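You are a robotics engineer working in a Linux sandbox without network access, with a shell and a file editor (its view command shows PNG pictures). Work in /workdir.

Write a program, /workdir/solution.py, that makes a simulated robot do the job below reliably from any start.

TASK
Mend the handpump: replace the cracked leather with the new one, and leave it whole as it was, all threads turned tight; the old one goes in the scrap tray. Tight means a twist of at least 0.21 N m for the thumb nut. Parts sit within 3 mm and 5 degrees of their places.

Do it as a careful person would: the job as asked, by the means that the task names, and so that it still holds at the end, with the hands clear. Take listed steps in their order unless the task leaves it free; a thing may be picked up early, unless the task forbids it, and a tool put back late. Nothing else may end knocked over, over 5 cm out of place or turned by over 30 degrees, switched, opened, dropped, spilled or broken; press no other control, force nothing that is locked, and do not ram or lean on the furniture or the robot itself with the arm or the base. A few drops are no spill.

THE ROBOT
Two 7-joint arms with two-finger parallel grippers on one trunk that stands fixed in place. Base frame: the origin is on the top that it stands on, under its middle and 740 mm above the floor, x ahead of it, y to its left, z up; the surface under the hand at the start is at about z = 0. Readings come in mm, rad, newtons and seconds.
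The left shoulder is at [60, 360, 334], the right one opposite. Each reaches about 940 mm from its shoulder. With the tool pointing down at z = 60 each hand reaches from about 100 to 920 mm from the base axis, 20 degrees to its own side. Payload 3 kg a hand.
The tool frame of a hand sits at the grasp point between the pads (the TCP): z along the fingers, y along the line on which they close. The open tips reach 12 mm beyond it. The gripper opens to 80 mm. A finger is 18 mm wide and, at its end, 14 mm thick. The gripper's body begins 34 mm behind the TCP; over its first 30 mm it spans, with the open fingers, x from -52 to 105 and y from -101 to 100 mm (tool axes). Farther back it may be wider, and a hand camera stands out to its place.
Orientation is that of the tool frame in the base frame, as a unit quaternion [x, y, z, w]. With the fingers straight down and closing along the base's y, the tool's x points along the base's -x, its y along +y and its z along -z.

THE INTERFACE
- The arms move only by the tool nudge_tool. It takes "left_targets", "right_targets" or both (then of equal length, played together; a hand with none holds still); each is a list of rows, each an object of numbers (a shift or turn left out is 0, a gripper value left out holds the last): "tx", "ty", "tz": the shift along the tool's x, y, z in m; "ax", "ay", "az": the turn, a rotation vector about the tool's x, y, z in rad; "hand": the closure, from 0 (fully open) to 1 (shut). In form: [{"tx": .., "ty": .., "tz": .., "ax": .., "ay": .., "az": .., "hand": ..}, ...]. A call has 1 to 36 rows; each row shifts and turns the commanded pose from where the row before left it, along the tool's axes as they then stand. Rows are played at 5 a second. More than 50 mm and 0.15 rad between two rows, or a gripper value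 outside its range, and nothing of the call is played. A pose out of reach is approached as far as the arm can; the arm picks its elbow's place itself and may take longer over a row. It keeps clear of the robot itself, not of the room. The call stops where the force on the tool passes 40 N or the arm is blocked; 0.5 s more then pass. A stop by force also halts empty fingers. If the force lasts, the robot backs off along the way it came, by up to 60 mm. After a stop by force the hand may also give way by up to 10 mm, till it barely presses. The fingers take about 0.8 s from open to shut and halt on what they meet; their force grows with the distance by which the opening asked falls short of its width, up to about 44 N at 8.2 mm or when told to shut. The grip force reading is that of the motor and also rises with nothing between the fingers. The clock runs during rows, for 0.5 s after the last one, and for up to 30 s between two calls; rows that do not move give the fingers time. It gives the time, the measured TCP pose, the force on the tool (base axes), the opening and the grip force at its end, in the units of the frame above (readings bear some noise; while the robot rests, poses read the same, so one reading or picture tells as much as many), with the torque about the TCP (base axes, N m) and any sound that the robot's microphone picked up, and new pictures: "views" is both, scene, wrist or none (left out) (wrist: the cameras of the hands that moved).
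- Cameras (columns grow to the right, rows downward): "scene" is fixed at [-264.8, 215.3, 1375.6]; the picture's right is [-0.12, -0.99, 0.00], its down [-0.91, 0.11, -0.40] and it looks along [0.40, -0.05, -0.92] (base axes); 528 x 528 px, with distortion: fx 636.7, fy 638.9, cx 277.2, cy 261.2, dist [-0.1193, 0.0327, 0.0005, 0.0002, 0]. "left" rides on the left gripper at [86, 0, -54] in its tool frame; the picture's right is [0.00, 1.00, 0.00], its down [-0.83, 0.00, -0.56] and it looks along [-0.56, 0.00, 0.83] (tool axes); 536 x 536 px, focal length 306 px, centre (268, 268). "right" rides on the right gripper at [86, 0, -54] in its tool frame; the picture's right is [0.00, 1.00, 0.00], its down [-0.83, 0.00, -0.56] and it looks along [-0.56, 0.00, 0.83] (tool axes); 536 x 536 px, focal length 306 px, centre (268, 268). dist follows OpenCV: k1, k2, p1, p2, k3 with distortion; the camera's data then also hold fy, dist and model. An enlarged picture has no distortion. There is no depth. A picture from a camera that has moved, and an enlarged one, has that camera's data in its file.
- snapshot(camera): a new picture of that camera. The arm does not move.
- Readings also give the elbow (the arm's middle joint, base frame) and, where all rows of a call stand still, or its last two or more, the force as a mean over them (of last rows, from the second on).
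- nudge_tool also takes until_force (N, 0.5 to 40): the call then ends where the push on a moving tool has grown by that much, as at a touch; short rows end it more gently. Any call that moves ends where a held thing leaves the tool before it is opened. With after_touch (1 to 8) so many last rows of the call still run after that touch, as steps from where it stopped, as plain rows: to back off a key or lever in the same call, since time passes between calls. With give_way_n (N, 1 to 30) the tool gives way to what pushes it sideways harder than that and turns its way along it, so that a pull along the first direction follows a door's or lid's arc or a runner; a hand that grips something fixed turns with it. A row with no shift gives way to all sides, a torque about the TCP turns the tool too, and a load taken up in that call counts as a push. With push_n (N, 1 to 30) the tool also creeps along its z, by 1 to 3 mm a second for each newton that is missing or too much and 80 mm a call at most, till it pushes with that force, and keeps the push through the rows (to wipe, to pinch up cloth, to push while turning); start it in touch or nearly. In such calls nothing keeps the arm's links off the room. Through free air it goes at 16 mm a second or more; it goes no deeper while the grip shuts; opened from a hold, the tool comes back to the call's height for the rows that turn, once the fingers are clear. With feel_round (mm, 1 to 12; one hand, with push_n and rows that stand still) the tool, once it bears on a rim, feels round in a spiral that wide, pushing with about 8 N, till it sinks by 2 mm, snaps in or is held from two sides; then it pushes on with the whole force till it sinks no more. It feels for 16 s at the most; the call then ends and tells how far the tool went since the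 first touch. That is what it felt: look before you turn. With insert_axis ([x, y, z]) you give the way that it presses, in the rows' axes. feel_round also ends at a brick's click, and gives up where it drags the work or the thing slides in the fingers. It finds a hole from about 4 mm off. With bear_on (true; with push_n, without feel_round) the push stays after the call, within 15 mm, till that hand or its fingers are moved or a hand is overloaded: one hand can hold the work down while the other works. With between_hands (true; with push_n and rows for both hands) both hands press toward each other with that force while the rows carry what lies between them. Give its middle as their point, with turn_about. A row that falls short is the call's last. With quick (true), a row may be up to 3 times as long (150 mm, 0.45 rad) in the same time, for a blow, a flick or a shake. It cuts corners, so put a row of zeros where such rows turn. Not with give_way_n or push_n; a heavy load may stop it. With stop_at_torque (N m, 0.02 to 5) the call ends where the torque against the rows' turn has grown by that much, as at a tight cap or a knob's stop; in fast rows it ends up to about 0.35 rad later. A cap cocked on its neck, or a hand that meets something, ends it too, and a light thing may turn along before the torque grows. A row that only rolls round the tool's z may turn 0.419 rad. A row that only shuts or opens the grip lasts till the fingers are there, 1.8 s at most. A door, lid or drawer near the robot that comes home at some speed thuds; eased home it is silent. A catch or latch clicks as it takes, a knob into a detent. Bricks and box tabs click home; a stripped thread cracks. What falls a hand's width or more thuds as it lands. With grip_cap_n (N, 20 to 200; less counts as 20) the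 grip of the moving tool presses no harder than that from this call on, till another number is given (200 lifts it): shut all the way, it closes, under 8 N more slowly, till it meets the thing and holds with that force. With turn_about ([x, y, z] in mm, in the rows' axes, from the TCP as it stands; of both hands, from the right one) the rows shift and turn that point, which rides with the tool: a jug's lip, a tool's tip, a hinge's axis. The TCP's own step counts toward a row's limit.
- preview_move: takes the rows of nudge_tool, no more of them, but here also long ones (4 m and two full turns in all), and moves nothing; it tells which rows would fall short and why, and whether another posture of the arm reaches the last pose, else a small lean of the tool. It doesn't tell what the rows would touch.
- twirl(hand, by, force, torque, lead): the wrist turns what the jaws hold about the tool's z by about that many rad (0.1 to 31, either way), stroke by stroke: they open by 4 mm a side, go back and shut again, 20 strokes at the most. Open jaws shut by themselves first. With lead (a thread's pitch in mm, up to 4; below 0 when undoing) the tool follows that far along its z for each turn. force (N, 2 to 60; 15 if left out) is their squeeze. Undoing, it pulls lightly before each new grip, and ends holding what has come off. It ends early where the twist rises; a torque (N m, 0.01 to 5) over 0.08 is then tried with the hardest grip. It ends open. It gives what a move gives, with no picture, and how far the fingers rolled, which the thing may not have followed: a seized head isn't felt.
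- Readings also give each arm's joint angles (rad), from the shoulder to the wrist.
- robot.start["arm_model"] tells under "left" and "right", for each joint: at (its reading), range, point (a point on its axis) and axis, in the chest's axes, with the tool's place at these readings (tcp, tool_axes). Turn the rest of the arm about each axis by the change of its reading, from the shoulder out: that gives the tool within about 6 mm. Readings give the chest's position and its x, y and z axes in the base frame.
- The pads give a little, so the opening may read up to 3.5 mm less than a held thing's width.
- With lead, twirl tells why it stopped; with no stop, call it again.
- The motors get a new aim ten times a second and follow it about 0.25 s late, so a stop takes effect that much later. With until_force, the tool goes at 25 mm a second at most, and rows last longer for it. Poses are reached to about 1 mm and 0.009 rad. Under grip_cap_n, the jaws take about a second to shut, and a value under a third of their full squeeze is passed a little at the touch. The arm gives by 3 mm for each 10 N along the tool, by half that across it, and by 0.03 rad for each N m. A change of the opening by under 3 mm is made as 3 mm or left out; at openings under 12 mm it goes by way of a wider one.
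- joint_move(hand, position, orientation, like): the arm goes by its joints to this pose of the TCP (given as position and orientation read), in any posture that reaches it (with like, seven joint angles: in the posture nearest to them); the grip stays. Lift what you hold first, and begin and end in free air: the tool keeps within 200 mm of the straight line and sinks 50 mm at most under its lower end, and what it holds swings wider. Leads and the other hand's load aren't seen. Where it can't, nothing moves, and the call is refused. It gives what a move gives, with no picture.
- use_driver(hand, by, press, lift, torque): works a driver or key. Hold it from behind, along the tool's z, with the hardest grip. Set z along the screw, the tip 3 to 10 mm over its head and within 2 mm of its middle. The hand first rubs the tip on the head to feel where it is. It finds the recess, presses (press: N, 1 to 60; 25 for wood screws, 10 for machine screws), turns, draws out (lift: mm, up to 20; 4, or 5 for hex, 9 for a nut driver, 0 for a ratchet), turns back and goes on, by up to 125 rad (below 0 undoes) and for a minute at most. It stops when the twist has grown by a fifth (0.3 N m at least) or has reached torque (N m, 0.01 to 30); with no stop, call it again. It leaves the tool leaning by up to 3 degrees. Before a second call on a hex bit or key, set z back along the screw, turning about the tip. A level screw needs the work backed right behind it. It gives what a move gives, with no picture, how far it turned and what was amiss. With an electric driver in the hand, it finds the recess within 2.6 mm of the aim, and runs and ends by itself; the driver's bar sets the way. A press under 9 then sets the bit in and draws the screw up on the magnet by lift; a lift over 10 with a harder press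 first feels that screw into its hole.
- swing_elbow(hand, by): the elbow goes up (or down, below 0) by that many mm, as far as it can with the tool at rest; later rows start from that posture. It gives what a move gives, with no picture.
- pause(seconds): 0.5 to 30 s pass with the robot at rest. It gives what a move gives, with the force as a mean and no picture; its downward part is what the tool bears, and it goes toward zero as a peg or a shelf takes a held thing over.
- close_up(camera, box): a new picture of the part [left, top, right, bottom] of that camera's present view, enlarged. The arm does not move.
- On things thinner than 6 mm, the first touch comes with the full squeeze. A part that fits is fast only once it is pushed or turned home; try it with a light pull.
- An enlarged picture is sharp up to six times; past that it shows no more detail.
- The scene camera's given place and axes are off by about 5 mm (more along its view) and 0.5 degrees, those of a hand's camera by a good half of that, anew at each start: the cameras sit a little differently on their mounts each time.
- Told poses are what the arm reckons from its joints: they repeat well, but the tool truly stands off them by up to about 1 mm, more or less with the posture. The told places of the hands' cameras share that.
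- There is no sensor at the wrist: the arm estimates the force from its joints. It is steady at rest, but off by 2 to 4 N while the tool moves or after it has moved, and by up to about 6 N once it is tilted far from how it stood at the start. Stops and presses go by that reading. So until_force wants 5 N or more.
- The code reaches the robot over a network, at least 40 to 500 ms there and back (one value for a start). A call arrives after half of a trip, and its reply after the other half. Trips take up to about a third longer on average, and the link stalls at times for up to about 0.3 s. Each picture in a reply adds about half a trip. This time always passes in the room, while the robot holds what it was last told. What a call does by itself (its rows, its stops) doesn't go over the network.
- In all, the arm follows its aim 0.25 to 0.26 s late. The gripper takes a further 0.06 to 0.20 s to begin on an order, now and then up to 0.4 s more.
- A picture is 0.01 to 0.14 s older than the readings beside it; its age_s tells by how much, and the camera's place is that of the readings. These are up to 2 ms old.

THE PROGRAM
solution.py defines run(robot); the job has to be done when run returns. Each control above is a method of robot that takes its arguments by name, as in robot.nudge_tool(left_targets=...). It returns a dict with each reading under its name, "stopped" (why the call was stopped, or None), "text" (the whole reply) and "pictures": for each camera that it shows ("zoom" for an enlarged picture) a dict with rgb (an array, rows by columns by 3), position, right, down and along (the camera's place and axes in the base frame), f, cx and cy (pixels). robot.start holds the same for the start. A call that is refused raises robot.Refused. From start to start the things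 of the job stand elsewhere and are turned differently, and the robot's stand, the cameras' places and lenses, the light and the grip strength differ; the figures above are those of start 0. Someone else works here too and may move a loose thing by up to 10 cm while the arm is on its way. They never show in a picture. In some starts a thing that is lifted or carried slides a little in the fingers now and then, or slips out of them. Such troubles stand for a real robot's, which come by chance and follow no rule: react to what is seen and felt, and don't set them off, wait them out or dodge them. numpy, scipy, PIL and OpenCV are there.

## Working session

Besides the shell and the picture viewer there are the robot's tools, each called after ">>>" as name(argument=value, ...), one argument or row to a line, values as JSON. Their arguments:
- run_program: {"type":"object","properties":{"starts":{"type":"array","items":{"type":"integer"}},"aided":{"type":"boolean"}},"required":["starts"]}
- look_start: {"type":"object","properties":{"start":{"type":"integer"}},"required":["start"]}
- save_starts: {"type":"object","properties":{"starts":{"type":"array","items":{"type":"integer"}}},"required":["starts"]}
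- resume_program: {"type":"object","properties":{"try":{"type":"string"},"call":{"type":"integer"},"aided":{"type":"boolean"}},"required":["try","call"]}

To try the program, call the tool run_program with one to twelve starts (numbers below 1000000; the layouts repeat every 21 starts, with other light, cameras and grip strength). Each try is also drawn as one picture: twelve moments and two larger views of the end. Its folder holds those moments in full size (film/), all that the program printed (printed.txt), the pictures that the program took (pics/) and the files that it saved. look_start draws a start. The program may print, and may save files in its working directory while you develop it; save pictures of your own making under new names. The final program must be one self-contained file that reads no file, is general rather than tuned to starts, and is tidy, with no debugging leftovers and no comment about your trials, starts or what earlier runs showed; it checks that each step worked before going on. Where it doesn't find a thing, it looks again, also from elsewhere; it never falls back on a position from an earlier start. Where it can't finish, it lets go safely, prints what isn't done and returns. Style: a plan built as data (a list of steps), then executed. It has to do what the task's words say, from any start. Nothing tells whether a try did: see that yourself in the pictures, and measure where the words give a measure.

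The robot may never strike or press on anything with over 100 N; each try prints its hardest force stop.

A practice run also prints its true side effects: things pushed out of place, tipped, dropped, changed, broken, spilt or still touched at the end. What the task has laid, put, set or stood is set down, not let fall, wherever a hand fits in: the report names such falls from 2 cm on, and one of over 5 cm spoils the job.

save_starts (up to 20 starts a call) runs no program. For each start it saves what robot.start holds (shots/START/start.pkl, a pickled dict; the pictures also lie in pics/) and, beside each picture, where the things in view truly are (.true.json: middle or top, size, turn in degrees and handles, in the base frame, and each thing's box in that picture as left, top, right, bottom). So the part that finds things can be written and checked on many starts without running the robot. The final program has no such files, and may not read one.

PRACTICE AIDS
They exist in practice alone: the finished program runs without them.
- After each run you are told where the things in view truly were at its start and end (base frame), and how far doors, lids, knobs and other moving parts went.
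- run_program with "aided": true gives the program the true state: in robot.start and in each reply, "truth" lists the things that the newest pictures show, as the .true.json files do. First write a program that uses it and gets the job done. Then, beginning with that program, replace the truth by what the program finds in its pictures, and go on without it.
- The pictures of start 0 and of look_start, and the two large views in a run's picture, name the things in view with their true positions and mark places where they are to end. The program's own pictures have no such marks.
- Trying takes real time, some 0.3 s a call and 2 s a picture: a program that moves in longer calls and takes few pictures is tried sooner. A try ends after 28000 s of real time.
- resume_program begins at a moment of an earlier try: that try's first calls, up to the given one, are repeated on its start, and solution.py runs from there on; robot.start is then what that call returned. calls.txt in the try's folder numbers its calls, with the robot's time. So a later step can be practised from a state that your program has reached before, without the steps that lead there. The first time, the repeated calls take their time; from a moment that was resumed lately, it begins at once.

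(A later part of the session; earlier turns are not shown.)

```bash
cd /workdir && cat src/b_*.py src/c_*.py
```

```text
# ------------------------------------------------------------------------------ edges of the things

# An edge is a table of rows: point, tangent, outward direction, tone.  The tone says how the
# channels of a picture change on the way out, and how much any change at all counts.
DARK, LIGHT, WARM, BRASS, RED, ANY = range(6)
TONES = np.array([[6, 0, 0, 0], [-6, 0, 0, 0], [0, -3, -15, .25], [0, 0, -14, .5], [0, -9, 13, .15], [0, 0, 0, 1.]])
ANY_TONE = np.array([5., 14., 14.])


def edge_rows(points, tangents, outward, tone):
    points = np.asarray(points, float)
    return np.c_[points, np.broadcast_to(tangents, points.shape), np.broadcast_to(outward, points.shape),
                 np.full(len(points), tone)]


def segment(a, b, outward, tone, count=8):
    return edge_rows(np.linspace(a, b, count), unit(np.subtract(b, a)), unit(outward), tone)


def circle(x, y, radius, count, start=0., end=360.):
    """An outline: points and outward normals in the plane z = 0."""
    normals = np.array([heading(a) for a in start + (np.arange(count) + .5) * (end - start) / count])
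    return [x, y, 0] + radius * normals, normals


def hull(discs, spacing):
    """The outline of a belt laid anticlockwise round discs (x, y, radius)."""
    def bearing(a, b):
        return np.degrees(np.arctan2(b[1] - a[1], b[0] - a[0]) - np.arccos((a[2] - b[2]) / np.hypot(b[0] - a[0], b[1] - a[1])))
    parts = []
    for before, a, b in zip(np.roll(discs, 1, 0), discs, np.roll(discs, -1, 0)):
        end = bearing(a, b)
        sweep = (end - bearing(before, a)) % 360
        parts.append(circle(*a, max(1, int(np.radians(sweep) * a[2] / spacing * 1.5)), end - sweep, end))
        ends = [[d[0], d[1], 0] + d[2] * heading(end) for d in (a, b)]
        line = np.linspace(*ends, int(np.linalg.norm(ends[1] - ends[0]) / spacing) + 2)[1:-1]
        parts.append((line, np.broadcast_to(heading(end), line.shape)))
    return tuple(np.concatenate(p) for p in zip(*parts))


def rectangle(x, y, corner, spacing):
    return hull([(i * (x - corner), j * (y - corner), corner) for i, j in ((1, 1), (-1, 1), (-1, -1), (1, -1))], spacing)


def rim(outline, z, tone, way=1.):
    """An outline at the top (way 1) or the bottom (way -1) of a thing, or round a level face (way 0)."""
    points, normals = outline
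    return edge_rows(points + z * UP, np.cross(UP, normals), unit(normals + way * UP), tone)


def hole(x, radius, z, tone):
    points, normals = circle(x, 0, radius, 14)
    return rim((points, -normals), z, tone, 0.)


def silhouette(outline, low, high, eye, tone, ends=(True, True)):
    """The rims that bound an upright prism as seen from `eye`."""
    near = ((eye - outline[0]) * outline[1]).sum(1) > 0
    bottom, top = rim(outline, low, tone, -1.), rim(outline, high, tone)
    return np.r_[bottom[(near if eye[2] > low else ~near) & ends[0]], top[(~near if eye[2] > high else near) & ends[1]]]


def flanks(a, b, radius, eye, tone, count=6):
    """The two straight outlines of a cylinder from a to b."""
    a, b = np.array(a, float), np.array(b, float)
    axis = unit(b - a)
    sight = eye - a - ((eye - a) @ axis) * axis
    k = radius / max(np.linalg.norm(sight), radius)
    if k > .8:
        return np.zeros((0, 10))
    normals = [k * unit(sight) + s * np.sqrt(1 - k * k) * np.cross(axis, unit(sight)) for s in (1, -1)]
    return np.concatenate([segment(a + radius * n, b + radius * n, n, tone, count) for n in normals])


# ------------------------------------------------------------------------------------------ vision

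def bilinear(image, uv):
    uv = (uv - .5).astype(np.float32)
    return cv2.remap(image, uv[..., 0], uv[..., 1], cv2.INTER_LINEAR, borderMode=cv2.BORDER_REPLICATE)


def told_camera(picture):
    axes = np.array([picture['right'], picture['down'], picture['along']], float).T
    return pose(picture['position'], Rotation.from_matrix(axes).as_matrix())


class View:
    """A picture with its camera; the channels are log brightness, redness and yellowness."""

    def __init__(self, picture, camera, screens=()):
        self.camera, self.eye, self.screens = camera, camera[:3, 3], list(screens)
        self.f, self.centre = picture['f'], np.array([picture['cx'], picture['cy']])
        self.size = np.array(picture['rgb'].shape[1::-1])
        r, g, b = cv2.split(cv2.GaussianBlur(picture['rgb'].astype(np.float32), (0, 0), .8))
        total = r + g + b + 30
        self.channels = np.dstack([np.log(total), (r - g) / total, (g - b) / total])

    def project(self, points):
        local = (points - self.eye) @ self.camera[:3, :3]
        return self.centre + self.f * local[..., :2] / np.maximum(local[..., 2:], 1.)

    def inside(self, uv, border=3.):
        return ((uv > border) & (uv < self.size - border)).all(-1)

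    def shift(self, change):
        self.camera = change @ self.camera
        self.eye = self.camera[:3, 3]

    def sees(self, points, solids):
        seen = self.inside(self.project(points))
        if self.screens + solids:
            seen[seen] = ~Solids(self.screens + solids).hide(points[seen], self.eye)
        return seen

    def from_above(self, corner, step):
        """The homography from the cells of a level grid to this picture."""
        lens = np.array([[self.f, 0, self.centre[0] - .5], [0, self.f, self.centre[1] - .5], [0, 0, 1]])
        return lens @ self.camera[:3, :3].T @ np.c_[[step, 0, 0], [0, step, 0], corner - self.eye]


def nudged(T, change):
    """The pose shifted along, and turned (in degrees) about, its own axes."""
    return T @ pose(change[:3], Rotation.from_rotvec(change[3:], degrees=True).as_matrix())


class Probe:
    """The edges of a thing that one view should show, each with a line of pixels across it."""

    def __init__(self, view, kind, T, others):
        rows = kind.edges(apply(inverse(T), view.eye))
        rows = rows[view.sees(apply(T, rows[:, :3] + 2.5 * rows[:, 6:9]), placed(T, kind.solids) + others)]
        self.view, self.rows = view, rows
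        self.pixels = view.f / np.linalg.norm(apply(T, rows[:, :3]) - view.eye, axis=1)

    def scan(self, T, reach, step):
        """Edge strength at offsets (pixels) across each edge, and how the edges move with the pose."""
        def at(pose_, shift=0.):
            return self.view.project(apply(pose_, self.rows[:, :3] + shift))
        uv = at(T)
        along = unit(at(T, .2 * self.rows[:, 3:6]) - uv + 1e-9)
        across = along[:, ::-1] * [1, -1]
        across *= np.where(((at(T, .2 * self.rows[:, 6:9]) - uv) * across).sum(1) < 0, -1, 1)[:, None]
        moves = np.stack([((at(nudged(T, .05 * e)) - uv) * across).sum(1) / .05 for e in np.eye(6)], 1)
        span = max(1, int(round(1.5 / step)))
        offsets = np.arange(-int(reach / step) - span, int(reach / step) + span + 1) * step
        line = uv[:, None] + offsets[:, None] * across[:, None]
        profile = sum(bilinear(self.view.channels, line + k * along[:, None]) for k in (-2, -1, 0, 1, 2)) / 5
        rise = profile[:, 2 * span:] - profile[:, :-2 * span]
        tone = TONES[self.rows[:, 9].astype(int)]
        signed = np.einsum('nsc,nc->ns', rise, tone[:, :3])
        strength = np.maximum(signed + tone[:, 3:] * np.linalg.norm(rise * ANY_TONE, axis=2), 0)
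        return offsets[span:-span], strength * self.view.inside(line[:, span:-span], 1), moves


def capture(probes, T, spans):
    """The pose within +-spans whose edges fall best on those in the pictures."""
    free = np.flatnonzero(spans)
    cells = max(4, int(round(9000 ** (1 / len(free)) / 2)))
    cells = min(cells, 20)
    grid = np.zeros(((2 * cells + 1) ** len(free), 6), np.float32)
    grid[:, free] = list(itertools.product(*[np.linspace(-spans[i], spans[i], 2 * cells + 1) for i in free]))
    score = -.01 * ((grid[:, free] / spans[free]) ** 2).sum(1)
    count = sum(len(p.rows) for p in probes)
    for probe in probes:
        moves = probe.scan(T, 1, 1.)[2]
        reach = min(np.percentile(np.abs(moves) @ spans, 90), 160) + 2
        offsets, strength, _ = probe.scan(T, reach, 1.)
        width = int(max(1., .3 * reach / cells)) * 2 + 1
        soft = cv2.dilate(np.tanh(strength).astype(np.float32), np.ones((1, width)))
        index = np.clip(np.rint(grid @ moves.T.astype(np.float32) - offsets[0]), 0, len(offsets) - 1).astype(int)
        score += soft[np.arange(len(soft)), index].sum(1) / count
    return nudged(T, grid[score.argmax()].astype(float))


Fit = namedtuple('Fit', 'pose share count error')


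def fit(views, kind, guess, spans, slack, others=()):
    """Refine a pose by the thing's edges.

    `spans` is how far to search and `slack` how far the pose may be expected to stray, both as
    three shifts and three turns in the thing's axes.  The result tells what share of the edges in
    sight was found, and the standard error of each of the six.
    """
    T, spans, slack = guess, np.array(spans, float), np.array(slack, float)

    def probes_at(T):
        probes = [Probe(v, kind, T, list(others)) for v in views]
        return [p for p in probes if len(p.rows)]
    for shrink in ((1., .3) if spans.any() else ()):
        probes = probes_at(T)
        if probes:
            T = capture(probes, T, spans * shrink)
    probes = probes_at(T)
    if sum(len(p.rows) for p in probes) < 12:
        return Fit(T, 0., 0, np.full(6, np.inf))
    for window in (1.2, 1.2, .8, .6, .4, .4, .3, .3):
        found = [nearest_edges(p, T, window) for p in probes]
        miss, moves, weight = (np.concatenate(part) for part in zip(*found))
        stray = inverse(guess) @ T
        stray = np.r_[stray[:3, 3], Rotation.from_matrix(stray[:3, :3]).as_rotvec(degrees=True)]
        normal = moves.T @ (moves * weight[:, None]) + np.diag(slack ** -2)
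        T = nudged(T, np.linalg.solve(normal, moves.T @ (weight * miss) - stray / slack ** 2))
    return Fit(T, np.mean(weight > 0), int(np.sum(weight > 0)), np.sqrt(np.diag(np.linalg.inv(normal))))


def nearest_edges(probe, T, window):
    """Per edge point: the miss in pixels, its change with the pose, and its weight."""
    tolerance = 1.2 + window * probe.pixels
    offsets, strength, moves = probe.scan(T, tolerance.max() + 2, .5)
    low, mid, high = strength[:, :-2], strength[:, 1:-1], strength[:, 2:]
    nearness = np.maximum(1 - (offsets[1:-1] / tolerance[:, None]) ** 2, 0)
    merit = ((mid >= low) & (mid > high) & (mid > .35)) * mid * nearness
    pick = np.arange(len(mid)), merit.argmax(1)
    bend = np.minimum(low[pick] - 2 * mid[pick] + high[pick], -1e-6)
    miss = offsets[1:-1][pick[1]] + .25 * np.clip((low[pick] - high[pick]) / bend, -1, 1)
    noise = np.hypot(.6, .25 * probe.pixels)
    return miss, moves, (merit[pick] > 0) * np.tanh(mid[pick]) * nearness[pick] ** 2 / noise ** 2



def search(views, kind, low, high, z, step=5.):
    """Poses of an upright thing between two corners of the bench, the likeliest first."""
    shape = tuple(int(n) + 1 for n in (np.subtract(high, low) / step))
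    rows = kind.edges(1e6 * UP)
    rows = rows[np.linspace(0, len(rows) - 1, min(len(rows), 44)).astype(int)]
    outward = rows[:, 6:9] * [kind.margin, kind.margin, 0] / np.sqrt(.5)
    yaws = np.arange(0, kind.period, 7.5)
    score = np.zeros((len(yaws), shape[1], shape[0]), np.float32)
    for view, tone in itertools.product(views, set(rows[:, 9])):
        image = cv2.GaussianBlur(view.channels @ TONES[int(tone), :3].astype(np.float32), (0, 0), 1.)
        for (k, yaw), i in itertools.product(enumerate(yaws), np.flatnonzero(rows[:, 9] == tone)):
            outer, inner = (cv2.warpPerspective(image, view.from_above(apply(level(*low, z, yaw), p), step), shape,
                                                flags=cv2.WARP_INVERSE_MAP | cv2.INTER_NEAREST, borderValue=np.nan)
                            for p in (rows[i, :3] + outward[i], rows[i, :3] - outward[i]))
            rise = np.clip(outer - inner, -1, 1.25) - .25
            np.add(score[k], rise, out=score[k], where=np.isfinite(rise))
    best = score.max(0)
    rows_, columns = np.nonzero((best == cv2.dilate(best, np.ones((9, 9)))) & (best > .15 * len(rows)))
    return [level(low[0] + step * c, low[1] + step * r, z, yaws[score[:, r, c].argmax()])
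            for r, c in sorted(zip(rows_, columns), key=lambda cell: -best[cell])]
```

```bash
cd /workdir && cat src/d_*.py
```

```text
# -------------------------------------------------------------------------------------- the things

# Each thing has its origin under its middle.  The x of the base, the pump and the leathers runs
# from stud to stud; their y points to the pump's lever and to the hinge of the leather's flap.
STUDS = (-62., 62.)
LEATHER_SEAT, PUMP_SEAT, NUT_SEAT, STUD_TOP, TRAY_FLOOR = 70., 74., 79., 95., 4.
PLATE = hull([(62, 0, 15.5), (0, 0, 30), (-62, 0, 15.5), (0, 0, 30)], 6.)
BOARD = rectangle(100, 60, 2., 10.)
TRAY_RIM = rectangle(100, 55, 9., 10.)
SHEET = pose((0, -29, 132), turn('x', -27))

# solids: what it fills; balls: the same for a carried thing; period: the turn that leaves its
# outline the same; margin: how far on either side of an edge the coarse search compares colours.
Kind = namedtuple('Kind', 'edges solids balls period margin', defaults=((), (), 180., 6.))


def about(kind, pivot):
    """The same kind of thing with its origin at `pivot`."""
    back = inverse(pivot)

    def edges(eye):
        rows = kind.edges(apply(pivot, eye))
        return np.c_[apply(back, rows[:, :3]), rows[:, 3:6] @ pivot[:3, :3], rows[:, 6:9] @ pivot[:3, :3], rows[:, 9]]
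    return Kind(edges, placed(back, kind.solids))


def plate_solids(low, high):
    flank = [Solid(level(i * 28.9, j * 8.2, (low + high) / 2, -i * j * 13.5), np.array([31, 14, (high - low) / 2]), 0., 0.)
             for i in (1, -1) for j in (1, -1)]
    return flank + [block((-77.5, -15.5, low), (77.5, 15.5, high), 15.5), post(0, 0, 30, low, high)]


def base_edges(eye):
    bolts = [silhouette(circle(i * 88, j * 47.5, 4.6, 8), 24, 28, eye, DARK) for i in (1, -1) for j in (1, -1)]
    studs = [flanks((x, 0, 81), (x, 0, 92), 4., eye, ANY) for x in STUDS]
    return np.concatenate([silhouette(BOARD, 0, 22, eye, WARM), *bolts, *studs])


def pump_edges(eye):
    holes = [hole(x, 5., 5, ANY) for x in STUDS]
    return np.concatenate([silhouette(PLATE, 0, 5, eye, BRASS), *holes,
                           silhouette(circle(0, 0, 26.5, 30), 101, 116, eye, BRASS),
                           flanks((0, 0, 15), (0, 0, 90), 22., eye, BRASS, 10),
                           flanks((0, 0, 141), (0, 48, 149), 4., eye, ANY),
                           flanks((0, 56, 150), (0, 97, 156), 8., eye, ANY),
                           flanks((0, -30, 86), (0, -62, 86), 8., eye, BRASS)])


def leather_edges(tone):
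    def edges(eye):
        holes = [hole(x, 5., 4, ANY) for x in STUDS]
        return np.concatenate([silhouette(PLATE, 0, 4, eye, tone), *holes,
                               silhouette(circle(0, 0, 11., 16), 4, 21, eye, ANY, (False, True))])
    return edges


def hinge_side(view, T):
    """Above 0 if a leather's flap has its hinge toward y: the dark cut is then on the other side."""
    darkness = []
    for middle in (90, 270):
        points, normals = circle(0, 0, 19.7, 12, middle - 24, middle + 24)
        line = apply(T, points[:, None] + np.linspace(-4, 4, 33)[:, None] * normals[:, None] + 4 * UP)
        seen = view.sees(line[:, 16] + UP, placed(T, LEATHER_SOLIDS))
        profile = bilinear(view.channels[..., 0].copy(), view.project(line))[seen]
        darkness.append(np.median(np.median(profile, 1) - profile.min(1)) if seen.sum() > 3 else .2)
    return darkness[1] - darkness[0]


def nut_edges(eye):
    outline = circle(0, 0, 14.1, 28)
    return np.concatenate([rim(outline, 21, ANY, 0.), hole(0, 4.2, 21, LIGHT), silhouette(outline, 7, 21, eye, DARK, (True, False)),
                           flanks((0, 0, 9), (0, 0, 19), 14.4, eye, DARK, 5)])


def tray_edges(eye):
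    return silhouette(TRAY_RIM, 0, 32, eye, RED)


def leaflet_edges(_):
    """Three sides of the sheet, and the outlines of three boards that are printed on it."""
    lines = [(LIGHT, (-210, 149), (-210, -149), (210, -149), (210, 149)),
             (DARK, (77, -52), (77, -124), (192, -124), (192, -52), (77, -52)),
             (DARK, (-192, 53), (-106, 22), (-71, 50)), (DARK, (-44, -114), (18, -135), (43, -113))]
    rows = []
    for tone, *corners in lines:
        corners = apply(SHEET, [(x, 0, z) for x, z in corners])
        for a, b in zip(corners, corners[1:]):
            rows.append(segment(a, b, np.cross(SHEET[:3, 1], b - a), tone, int(np.linalg.norm(b - a) / 12) + 3)[1:-1])
    return np.concatenate(rows)


def finger_edges(width):
    def edges(_):
        rows = []
        for s in (1, -1):
            def at(x, y, z):
                return x, s * (width / 2 + y), z
            rows += [segment(at(9, 2.5, 8.3), at(9, 8, 8.3), (1, 0, 1), ANY),
                     segment(at(-9, 2, -6.15), at(-9, 8, -6.15), (-1, 0, -1), ANY),
                     segment(at(9, 9, 6.5), at(9, 9, -4.5), (0, s, 0), DARK, 12),
                     segment(at(6, 8.3, -6.3), at(-7, 8.3, -6.3), (0, s, 0), DARK, 12),
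                     segment(at(9, 14.15, 6.5), at(9, 14.15, -4.5), (0, s, 0), ANY)]
        return np.concatenate(rows)
    return edges


def hand_solids(width):
    """What of a hand stands in its own camera's way."""
    half = width / 2
    pads = [block((-9.5, s * (half + 7) - 7.7, -7), (9.5, s * (half + 7) + 7.7, 9)) for s in (1, -1)]
    fingers = [rod((0, s * (half + 11), -6), (0, s * (half + 34), -40), 12.5) for s in (1, -1)]
    return pads + fingers + [block((-22, -100, -90), (22, 100, -33))]


PLATE_BALLS = [(x, 0, 6, r) for x, r in ((-62, 18), (-35, 24), (0, 31), (35, 24), (62, 18))]
LEATHER_SOLIDS = plate_solids(0, 4) + [post(0, 0, 11, 4, 22)]

BASE = Kind(base_edges, [block((-100, -60, 0), (100, 60, 22.5)), post(0, 0, 36, 22, 34), post(0, 0, 25, 24, 62),
                         *plate_solids(60, 70), *[post(x, 0, 4, 70, STUD_TOP) for x in STUDS]], margin=8.)
PUMP = Kind(pump_edges,
            plate_solids(0, 5) + [post(0, 0, 22.5, 5, 101), post(0, 0, 26.5, 101, 116), post(0, 0, 18, 116, 122),
                                  block((-5, -8, 115), (5, 24, 147)), rod((0, -8, 140), (0, 54, 150), 4.),
                                  rod((0, 52, 149), (0, 101, 156.5), 8.), rod((0, 0, 86), (0, -74, 86), 8.),
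                                  rod((0, -66, 90), (0, -73, 60), 8.5)],
            PLATE_BALLS + [(0, 0, z, 29) for z in (35, 70, 105)] + [(0, y, 140 + .15 * y, 16) for y in (0, 30, 60, 90)]
            + [(0, -45, 86, 14), (0, -70, 76, 20)], 360.)
NEW_LEATHER = Kind(leather_edges(WARM), LEATHER_SOLIDS, PLATE_BALLS)
OLD_LEATHER = Kind(leather_edges(DARK), LEATHER_SOLIDS, PLATE_BALLS)
NUT = Kind(nut_edges, [post(0, 0, 8.3, 0, 7), post(0, 0, 14, 7, 21)], [(0, 0, 11, 18)], 1., 5.)
ASSEMBLY = [BASE, about(PUMP, level(0, 0, -PUMP_SEAT)), *[about(NUT, level(x, 0, -NUT_SEAT)) for x in STUDS]]
HANDPUMP = Kind(lambda eye: np.concatenate([part.edges(eye) for part in ASSEMBLY]),
                [s for part in ASSEMBLY for s in part.solids], period=360., margin=7.)
TRAY = Kind(tray_edges, [block((-100, -55, 0), (100, 55, TRAY_FLOOR), 9.)]
            + [block((-95, s * 53.5 - 1.5, 0), (95, s * 53.5 + 1.5, 32)) for s in (1, -1)]
            + [block((s * 98.5 - 1.5, -50, 0), (s * 98.5 + 1.5, 50, 32)) for s in (1, -1)], margin=8.)
LEAFLET = Kind(leaflet_edges, [*placed(SHEET, [block((-210, 1, -149), (210, 4, 149))]), block((-210, -25, 0), (210, 97, 130))],
               period=360., margin=9.)

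BENCH = block((-2000, -2000, -500), (2000, 2000, 0))
WALLS = [block((630, -2000, 0), (1500, 2000, 2000)), block((-2000, -1500, 0), (2000, -545, 2000))]
MAST = [post(0, 0, 46, 0, 85), block((-100, -26, 84), (74, 26, 110)), rod((-8, 0, 100), (-190, 0, 860), 20),
        block((-260, -110, 800), (-50, 110, 1000))]


def foot_solids(y):
    return [block((-95, y - 97, 0), (134, y + 97, 25), 45), block((-85, y - 80, 0), (128, y + 80, 90), 55),
            post(60, y, 62, 0, 300)]
```

```bash
cd /workdir && cat src/e_*.py src/f_*.py
```

```text
# ---------------------------------------------------------------------------------------- the arms

HAND_BALLS = np.array([(x, y, -46, 14) for x in (-9, 9) for y in np.linspace(-89, 89, 11)]
                      + [(0, y, z, 28) for y in np.linspace(-77, 77, 6) for z in (-62, -80)]
                      + [(x, y, z, 10) for x in (-44, -30) for y in (-10, 10) for z in (-50, -64)]
                      + [(0, 0, -95, 38), (0, 0, -130, 53), (60, 0, -127, 33), (55, 0, -82, 18)]
                      + [(88, y, -54, 23) for y in (-6, 6)], float)
REST = np.array([.15, -.66, -.13, 2.31, .26, 1.99, .03])
LINK_MARGIN, JOINT_MARGIN = 8., .06


def finger_balls(width):
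    return np.array([(0, s * (width / 2 + y), z, r) for s in (1, -1) for y, z, r in ((7, 0, 10), (13, -13, 11), (22, -27, 13))])


class Chain:
    """The kinematics of one arm for many postures at once, with balls that cover its links."""

    def __init__(self, start, side):
        model, chest = start['arm_model'][side], np.array(start['chest position'])
        self.home = np.array(model['at'])
        self.low, self.high = np.array(model['range']).T
        self.points, self.axes = np.array(model['point']) + chest, unit(model['axis'])
        self.tool = pose(model['tcp'] + chest, Rotation.from_matrix(np.array(model['tool_axes']).T).as_matrix())
        self.cross = np.array([np.cross(np.eye(3), a) for a in self.axes])
        shoulder, _, _, elbow, wrist, _, flange = self.points
        upper, down = unit(self.points[2] - shoulder), self.tool[:3, 2]
        fore = self.axes[4] * np.sign(self.axes[4] @ (wrist - elbow))
        aside = self.axes[5] * (1 if side == 'right' else -1)
        flange = flange + down * ((wrist - flange) @ down)
        balls = [(0, shoulder + k * self.axes[1], 58) for k in (-70, 0, 70)]
        balls += [(link, shoulder + k * upper, 60) for link, k in ((1, 110), (1, 170), (2, 220), (2, 265))]
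        balls += [(2, elbow + k * self.axes[3], 57) for k in (-55, 0, 55)]
        balls += [(3, wrist - k * fore, 58) for k in (320, 280, 230)]
        balls += [(4, wrist - k * fore + off * aside, r) for k, off, r in
                  ((185, 40, 48), (140, 75, 34), (100, 82, 34), (55, 82, 40), (0, 80, 50), (0, 35, 50))]
        balls += [(5, wrist - 5 * aside, 50), (5, (wrist + flange) / 2, 48)]
        balls += [(5, flange + k * down, 48) for k in (-35, 0, 35)]
        self.link, self.centres, self.radii = (np.array(part) for part in zip(*balls))

    def links(self, Q):
        change = (np.atleast_2d(Q) - self.home)[..., None, None]
        own = np.eye(3) + np.sin(change) * self.cross + (1 - np.cos(change)) * (self.cross @ self.cross)
        turns, shifts = [np.tile(np.eye(3), (len(own), 1, 1))], [np.zeros((len(own), 3))]
        for i in range(7):
            turns.append(turns[-1] @ own[:, i])
            shifts.append(shifts[-1] + (turns[-2] - turns[-1]) @ self.points[i])
        return np.stack(turns[1:], 1), np.stack(shifts[1:], 1)

    def shape(self, Q):
        """The poses of the tool and the centres of the links' balls."""
        turns, shifts = self.links(Q)
        last = np.tile(np.eye(4), (len(turns), 1, 1))
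        last[:, :3, :3], last[:, :3, 3] = turns[:, 6], shifts[:, 6]
        return last @ self.tool, np.einsum('nbij,bj->nbi', turns[:, self.link], self.centres) + shifts[:, self.link]

    def solve(self, Q, T, rounds):
        """The least changes of the postures Q that reach the poses T, and which of them arrive."""
        for done in range(rounds + 1):
            turns, shifts = self.links(Q)
            place = turns[:, 6] @ self.tool[:3, 3] + shifts[:, 6]
            twist = T[..., :3, :3] @ (turns[:, 6] @ self.tool[:3, :3]).transpose(0, 2, 1)
            error = np.c_[(T[..., :3, 3] - place) / 250, Rotation.from_matrix(twist).as_rotvec()]
            if done == rounds:
                return Q, np.linalg.norm(error, axis=1) < 2e-3
            axes = np.einsum('nkij,kj->nki', turns, self.axes)
            levers = place[:, None] - np.einsum('nkij,kj->nki', turns, self.points) - shifts
            columns = np.concatenate([np.cross(axes, levers) / 250, axes], 2)
            step = (columns @ np.linalg.solve(columns.transpose(0, 2, 1) @ columns + 1e-4 * np.eye(6), error[..., None]))[..., 0]
            step /= np.maximum(1, 2 * np.abs(step).max(1, keepdims=True))
            Q = np.clip(Q + step, self.low + (rounds > 5) * .2, self.high - (rounds > 5) * .2)

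    def solids(self, q):
        (tool,), (centres,) = self.shape(q)
        hand = placed(tool, [block((-55, -102, -150), (110, 102, 12), 40.)])
        return hand + [ball(c, r) for c, r in zip(centres, self.radii)]


def riding(T, balls):
    """The centres of balls that ride with the tools T."""
    return balls[..., :3] @ T[:, :3, :3].transpose(0, 2, 1) + T[:, None, :3, 3]


class Room:
    """What one arm, with its jaws at some opening, has to keep clear of."""

    def __init__(self, chain, solids, opening, random):
        self.chain, self.random = chain, random
        self.solids, self.foot = Solids(solids), Solids(foot_solids(chain.points[0, 1]))
        self.hand = np.r_[HAND_BALLS, finger_balls(opening)]

    def hand_gap(self, T):
        return (self.solids.distance(riding(T, self.hand)) - self.hand[:, 3]).min(1)

    def gap(self, Q, load=None):
        """The least clearance in each posture; `load` holds more balls that ride with the tool."""
        chain = self.chain
        T, centres = chain.shape(Q)
        near, moving, far = chain.link <= 1, chain.link >= 1, chain.link >= 4
        outer = np.concatenate([centres[:, far], riding(T, self.hand)], 1), np.r_[chain.radii[far], self.hand[:, 3]]
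        gaps = [self.hand_gap(T), self.solids.distance(centres[:, moving]) - chain.radii[moving] - LINK_MARGIN,
                self.foot.distance(outer[0]) - outer[1] - LINK_MARGIN,
                np.linalg.norm(outer[0][:, :, None] - centres[:, None, near], axis=3) - outer[1][:, None] - chain.radii[near],
                100 * (np.minimum(Q - chain.low, chain.high - Q) - JOINT_MARGIN)]
        if load is not None:
            spots = riding(T, load)
            gaps += [np.minimum(self.solids.distance(spots), self.foot.distance(spots)) - load[..., 3],
                     np.linalg.norm(spots[:, :, None] - centres[:, None], axis=3) - load[..., 3:] - chain.radii]
        return np.min([g.reshape(len(T), -1).min(1) for g in gaps], 0)

    def postures(self, stances, tries):
        """Clear postures that reach the stances, and the index of the stance of each."""
        index = np.repeat(np.arange(len(stances)), tries)
        seeds = self.random.uniform(self.chain.low, self.chain.high, (len(index), 7))
        seeds[::2, :6] = REST[:6] + self.random.normal(0, .6, seeds[::2, :6].shape)
        Q, arrived = self.chain.solve(seeds, tool_pose(stances[index]), 24)
        if arrived.any():
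            arrived[arrived] = self.gap(Q[arrived]) > 0
        return Q[arrived], index[arrived]

    def follow(self, Q, ways, loads=None):
        """Track each way from its posture as the arm would: the last postures and the least clearances."""
        Q, gap = Q.copy(), np.full(len(Q), 50.)
        for leg in range(ways.shape[1] - 1):
            for stances in between(ways[:, leg], ways[:, leg + 1], 25., 10.) if len(Q) else ():
                live = np.flatnonzero(gap > 0)
                if len(live):
                    after, arrived = self.chain.solve(Q[live], tool_pose(stances[live]), 3)
                    smooth = arrived & (np.abs(after - Q[live]).max(1) < .4)
                    room = self.gap(after, None if loads is None else loads[live])
                    Q[live], gap[live] = after, np.where(smooth, np.minimum(gap[live], room), -1.)
        return Q, gap

    def path(self, start, goal, margin=15.):
        """Postures from start to goal, between which the arm can go by its joints."""
        ends = np.array([start, goal])
        least = np.minimum(self.gap(ends) - 1.5, margin)

        def clear(a, b):
            Q = np.linspace(a, b, 2 + int(np.abs(b - a).max() / .03))
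            needed = np.minimum((least + 40 * np.abs(Q[:, None] - ends).max(2)).min(1), margin)
            return (self.gap(Q) >= needed).all()

        def grow(tree, towards):
            branch = min(tree, key=lambda nodes: np.linalg.norm(nodes[-1] - towards))
            while True:
                length = np.abs(towards - branch[-1]).max()
                node = branch[-1] + (towards - branch[-1]) * min(1., .4 / max(length, 1e-9))
                if not clear(branch[-1], node):
                    return branch, False
                branch = branch + [node]
                tree.append(branch)
                if length <= .4:
                    return branch, True

        trees = [[start]], [[goal]]
        for count in range(600):
            sample = ends[self.random.integers(2)] if count % 3 else REST
            sample = goal if count == 0 else sample + self.random.normal(0, self.random.uniform(.1, 1.), 7)
            grown, _ = grow(trees[count % 2], sample)
            joined, met = grow(trees[1 - count % 2], grown[-1])
            if met:
                nodes = (grown + joined[::-1])[::-1 if count % 2 else 1]
                kept = [0]
                while kept[-1] < len(nodes) - 1:
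                    kept.append(next((j for j in range(len(nodes) - 1, kept[-1] + 1, -1)
                                      if clear(nodes[kept[-1]], nodes[j])), kept[-1] + 1))
                return [nodes[i] for i in kept]
        raise Trouble('there is no clear path for the arm')


class Arm:
    """One arm with its camera.  `aim` is the commanded pose, from which the rows of a move count."""

    def __init__(self, robot, side):
        self.robot, self.side, self.reading = robot, side, robot.start
        self.chain = Chain(robot.start, side)
        self.aim, self.stance = self.pose, stance_of(self.pose)
        self.mount = inverse(self.pose) @ told_camera(robot.start['pictures'][side])

    def read(self, name):
        return np.array(self.reading[f'{self.side}_{name}'], float)

    @property
    def pose(self):
        return pose(self.read('position'), Rotation.from_quat(self.read('orientation')).as_matrix())

    @property
    def joints(self):
        return self.read('joint angles')

    @property
    def width(self):
        return float(self.read('gripper_width'))

    def ask(self, control, **arguments):
        try:
            return getattr(self.robot, control)(**arguments)
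        except self.robot.Refused as why:
            raise Trouble(f'{control} was refused: {why}') from None

    def pause(self, seconds=.5):
        self.reading = self.ask('pause', seconds=seconds)

    def rows(self, way, step, swing):
        """The rows for a way: stances to pass, and numbers, which are openings of the jaws.

        The robot keeps four decimals of a row, so each row makes up for the rounding of the last.
        """
        rows, aim, at = [], self.aim, self.stance
        for item in way:
            if np.isscalar(item):
                rows.append({'hand': float(np.clip(1 - item / 80, 0, 1))})
                continue
            for at in between(at, item, step, swing):
                change = inverse(aim) @ tool_pose(at)
                values = np.r_[change[:3, 3] / 1000, Rotation.from_matrix(change[:3, :3]).as_rotvec()].round(4)
                aim = aim @ pose(1000 * values[:3], Rotation.from_rotvec(values[3:]).as_matrix())
                rows.append(dict(zip(('tx', 'ty', 'tz', 'ax', 'ay', 'az'), values.tolist())))
        return rows, aim, at

    def move(self, way, step=25., swing=8., **options):
        """Follow a way; tells why the arm stopped short of its end, if it did."""
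        rows, self.aim, self.stance = self.rows(way, step, swing)
        for first in range(0, len(rows), 36):
            self.reading = self.ask('nudge_tool', **{f'{self.side}_targets': rows[first:first + 36]}, **options)
            why = self.reading['stopped'] or ('out of reach' in self.reading['text'] and 'out of reach')
            if why:
                self.aim, self.stance = self.pose, stance_of(self.pose, self.stance[3])
                return why
        return None

    def go(self, way, **options):
        why = self.move(way, **options)
        if why:
            raise Trouble(f'the {self.side} arm stopped: {why}')

    def feel(self, target, force, step=2.):
        """Go straight and slowly towards a stance; tells whether something was met on the way."""
        line, aimed = unit((target - self.stance)[:3]), target
        why = self.move([target], step=step, until_force=force)
        if why:
            self.stance = shifted(aimed, line * (line @ (self.pose[:3, 3] - aimed[:3])))
            self.aim = tool_pose(self.stance)
        return bool(why)

    def reaches(self, way):
        rows = self.rows(way, 150., 15.)[0][:36]
        return 'every row is in reach' in self.ask('preview_move', **{f'{self.side}_targets': rows})['text']

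    def travel(self, path):
        """Go by the joints through postures, in hops short enough to be made as they are planned."""
        for a, b in zip(path, path[1:]):
            tools = self.chain.shape(np.linspace(a, b, 20))[0]
            length = np.linalg.norm(np.diff(tools[:, :3, 3], axis=0), axis=1).sum()
            for q in np.linspace(a, b, 2 + int(max(length / 280, np.abs(b - a).max() / 1.3)))[1:]:
                T = self.chain.shape(q)[0][0]
                self.aim, self.stance = self.pose, stance_of(self.pose)
                self.reading = self.ask('joint_move', hand=self.side, position=T[:3, 3].tolist(), like=q.tolist(),
                                        orientation=Rotation.from_matrix(T[:3, :3]).as_quat().tolist())
                if self.reading['stopped'] or np.abs(self.joints - q).max() > .15:
                    self.aim, self.stance = self.pose, stance_of(self.pose)
                    raise Trouble(f"the {self.side} arm did not arrive: {self.reading['stopped']}")
                self.aim, self.stance = T, stance_of(T)

    def look(self, centre=None, radius=0.):
        """A view of all that the camera sees, or an enlarged one of a ball; None if that is out of sight."""
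        if centre is None:
            picture = self.ask('snapshot', camera=self.side)['pictures'][self.side]
        else:
            whole = self.robot.start['pictures'][self.side]
            x, y, depth = apply(inverse(self.pose @ self.mount), centre)
            size = whole['rgb'].shape[0]
            middle = np.array([whole['cx'], whole['cy']]) + whole['f'] * np.array([x, y]) / max(depth, 1.)
            if middle.min() < 0 or middle.max() > size:
                return None
            half = int(np.clip(whole['f'] * radius * np.linalg.norm([x, y, depth]) / depth ** 2, size / 12, size / 2))
            corner = np.clip(middle - half, 0, size - 2 * half).astype(int)
            picture = self.ask('close_up', camera=self.side, box=[*corner.tolist(), *(corner + 2 * half).tolist()])['pictures']['zoom']
        return View(picture, self.pose @ self.mount, placed(self.pose, hand_solids(self.width)))

    def calibrate(self):
        """Find how the camera truly sits, from where it sees the open fingers."""
        self.go([80., 80.])
        view = self.look()
        view.screens = []
        found = fit([view], Kind(finger_edges(80.)), self.pose, (10, 10, 10, 0, 0, 0), (3, 3, 3, .3, .3, .3))
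        if found.share < .7:
            raise Trouble(f'the {self.side} camera does not see its fingers')
        self.mount = inverse(found.pose) @ view.camera


# ------------------------------------------------------------------------------------------ routes

# How a thing is held: the TCP's height over its bottom, its width there, the jaws' opening on the
# way in, the lift that frees it from the studs, and its grips (azimuth, lean, half a stroke, cost).
# The hand is too wide to stand upright beside the barrel, so it leans away from the pump at a nut.
Hold = namedtuple('Hold', 'height width opening rise grips')
NUT_HOLD = Hold(17.5, 27., 40., 21., [(a, 25, half, 150 / half + abs(a) / 200)
                                      for a in range(-40, 41, 5) for half in (50, 45, 40, 34, 27)])
LEATHER_HOLD = Hold(18., 21.5, 44., 42., [(a, lean, 0, 1.2 * abs(np.cos(np.radians(a))) + abs(lean) / 15)
                                          for a in range(0, 360, 15) for lean in (0, -15, 15)])
PUMP_HOLD = Hold(109., 52., 76., 42., [(a, lean, 0, cost) for a in range(0, 360, 15)
                                       for lean, cost in ((-55, 0), (-65, .3), (-48, .3), (55, 1), (65, 1.3))])

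THINGS = {'handpump': (HANDPUMP, None), 'base': (BASE, None), 'tray': (TRAY, None), 'leaflet': (LEAFLET, None), 'pump': (PUMP, PUMP_HOLD),
          'cracked leather': (OLD_LEATHER, LEATHER_HOLD), 'new leather': (NEW_LEATHER, LEATHER_HOLD),
          'right nut': (NUT, NUT_HOLD), 'left nut': (NUT, NUT_HOLD)}
SEATS = {'pump': level(0, 0, PUMP_SEAT), 'cracked leather': level(0, 0, LEATHER_SEAT), 'new leather': level(0, 0, LEATHER_SEAT),
         'right nut': level(STUDS[1], 0, NUT_SEAT), 'left nut': level(STUDS[0], 0, NUT_SEAT, 180)}
GATE = 70.

# One end of a route: the thing's pose there, the arm's posture at the gate, and the hand's stances:
# at the gate with open jaws, gripping, with the thing lifted clear, and at carrying height.
End = namedtuple('End', 'pose posture gate grip lifted over')
Route = namedtuple('Route', 'cost arm half near far')


def grip_stance(T, hold, grip):
    return stance(apply(T, hold.height * UP), yaw_of(T) + grip[0], grip[1])


def stance_for(T, held, azimuth):
    """The stance that brings a thing to T if it has the pose `held` in the tool's frame."""
    s = stance_of(T @ inverse(held), azimuth)
    return shifted(s, T[:3, 3] - (tool_pose(s) @ held)[:3, 3])


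def tightness(gap):
    return np.maximum(0, 1 - gap / 12) ** 2


def takings(room, room_with_thing, hold, T):
    """The ways to grip a thing at T, turn it and lift it: (cost, grip, first posture, last posture)."""
    grips = np.array(hold.grips, float)
    ways = []
    for grip in grips:
        s = grip_stance(T, hold, grip)
        low, high = swung(s, -grip[2]), swung(s, grip[2])
        ways.append([backed(s, GATE), s, low, high, *[raised(t, hold.rise) for t in (high, low, s)]])
    ways = np.array(ways)
    fits = np.all([room_with_thing.hand_gap(tool_pose(ways[:, k])) > 0 for k in range(4)], 0)
    grips, ways = grips[fits], ways[fits]
    if not len(ways):
        return []
    first, index = room_with_thing.postures(ways[:, 0], max(10, 700 // len(ways)))
    last, gap = room_with_thing.follow(first, ways[index, :4])
    first, last, index, gap = (a[gap > 0] for a in (first, last, index, gap))
    last, lift_gap = room.follow(last, ways[index, 3:])
    cost = grips[index, 3] + tightness(np.minimum(gap, lift_gap)) + .05 * np.linalg.norm(first - REST, axis=1)
    return [(cost[i], grips[index[i]], first[i], last[i]) for i in np.argsort(cost) if lift_gap[i] > 0]


def best_route(arm, room, taken, name, near, fars):
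    """The cheapest of a sample of routes from a taking at `near` to one of `fars` (pose, cost)."""
    kind, hold = THINGS[name]
    drafts = []
    for _ in range(1500 if taken and fars else 0):
        cost, grip, first, last = taken[int(len(taken) * room.random.random() ** 2.5)]
        far, far_cost = fars[int(len(fars) * room.random.random() ** 2)]
        a, b = grip_stance(near, hold, grip), grip_stance(far, hold, grip)
        b[3] = a[3] + wrap(b[3] - a[3]) - 360 * np.sign(wrap(b[3] - a[3])) * (room.random.random() < .2)
        lifted, extra = raised(a, hold.rise), room.random.choice([0, 0, 35, 70, 130])
        leave = shifted(lifted, extra * UP + (kind is NUT) * (35 * heading(a[3]) + 15 * UP))
        arrive = raised(b, room.random.choice([45, 75, max(45, leave[2] - b[2])]))
        cost += far_cost + abs(b[3] - a[3]) / 200 + (extra + arrive[2] - b[2]) / 200 + .3 * room.random.random()
        drafts.append((cost, grip, first, last, far, [backed(a, GATE), a, lifted, leave, arrive, b, backed(b, GATE)]))
    drafts.sort(key=lambda draft: draft[0])
    for batch in (drafts[:100], drafts[100:350], drafts[350:800], drafts[800:]) if drafts else ():
        costs, grips, firsts, Q, poses, ways = (np.array(part) for part in zip(*batch))
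        balls = np.array(kind.balls, float)
        loads = np.array([np.c_[apply(inverse(tool_pose(way[1])) @ near, balls[:, :3]), balls[:, 3]] for way in ways])
        live = np.flatnonzero(np.all([room.hand_gap(tool_pose(ways[:, k])) > 0 for k in (3, 4, 5, 6)], 0))
        gaps = np.full(len(batch), 50.)
        for legs, loaded in ((slice(2, 4), False), (slice(3, 5), True), (slice(4, 7), False)):
            Q[live], gap = room.follow(Q[live], ways[live, legs], loads[live] if loaded else None)
            gaps[live], live = np.minimum(gaps[live], gap), live[gap > 0]
        if len(live):
            i = live[(costs + tightness(gaps))[live].argmin()]
            way = ways[i]
            return Route(costs[i] + tightness(gaps[i]), arm, grips[i, 2], End(near, firsts[i], *way[:4]),
                         End(poses[i], Q[i], way[6], way[5], raised(way[5], 25), way[4]))
    return None


def free_spots(kind, solids, origin):
    """Poses (with costs, the cheapest first) in which a thing can stand on the bench."""
    poses = np.array([level(x, y, 0, yaw) for x in range(90, 480, 30) for y in range(-420, 421, 30) for yaw in range(0, 360, 30)])
    balls = np.array(kind.balls + [(0, 0, 110, 30)], float)
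    free = (Solids(solids).distance(riding(poses, balls)) - balls[:, 3]).min(1)
    wanted = 55 if kind is NUT else 100
    cost = np.linalg.norm(poses[:, :2, 3] - origin[:2, 3], axis=1) / 250 + np.maximum(wanted - free, 0) / 20
    return [(poses[i], cost[i]) for i in np.argsort(cost) if free[i] > 15][:1500]
```

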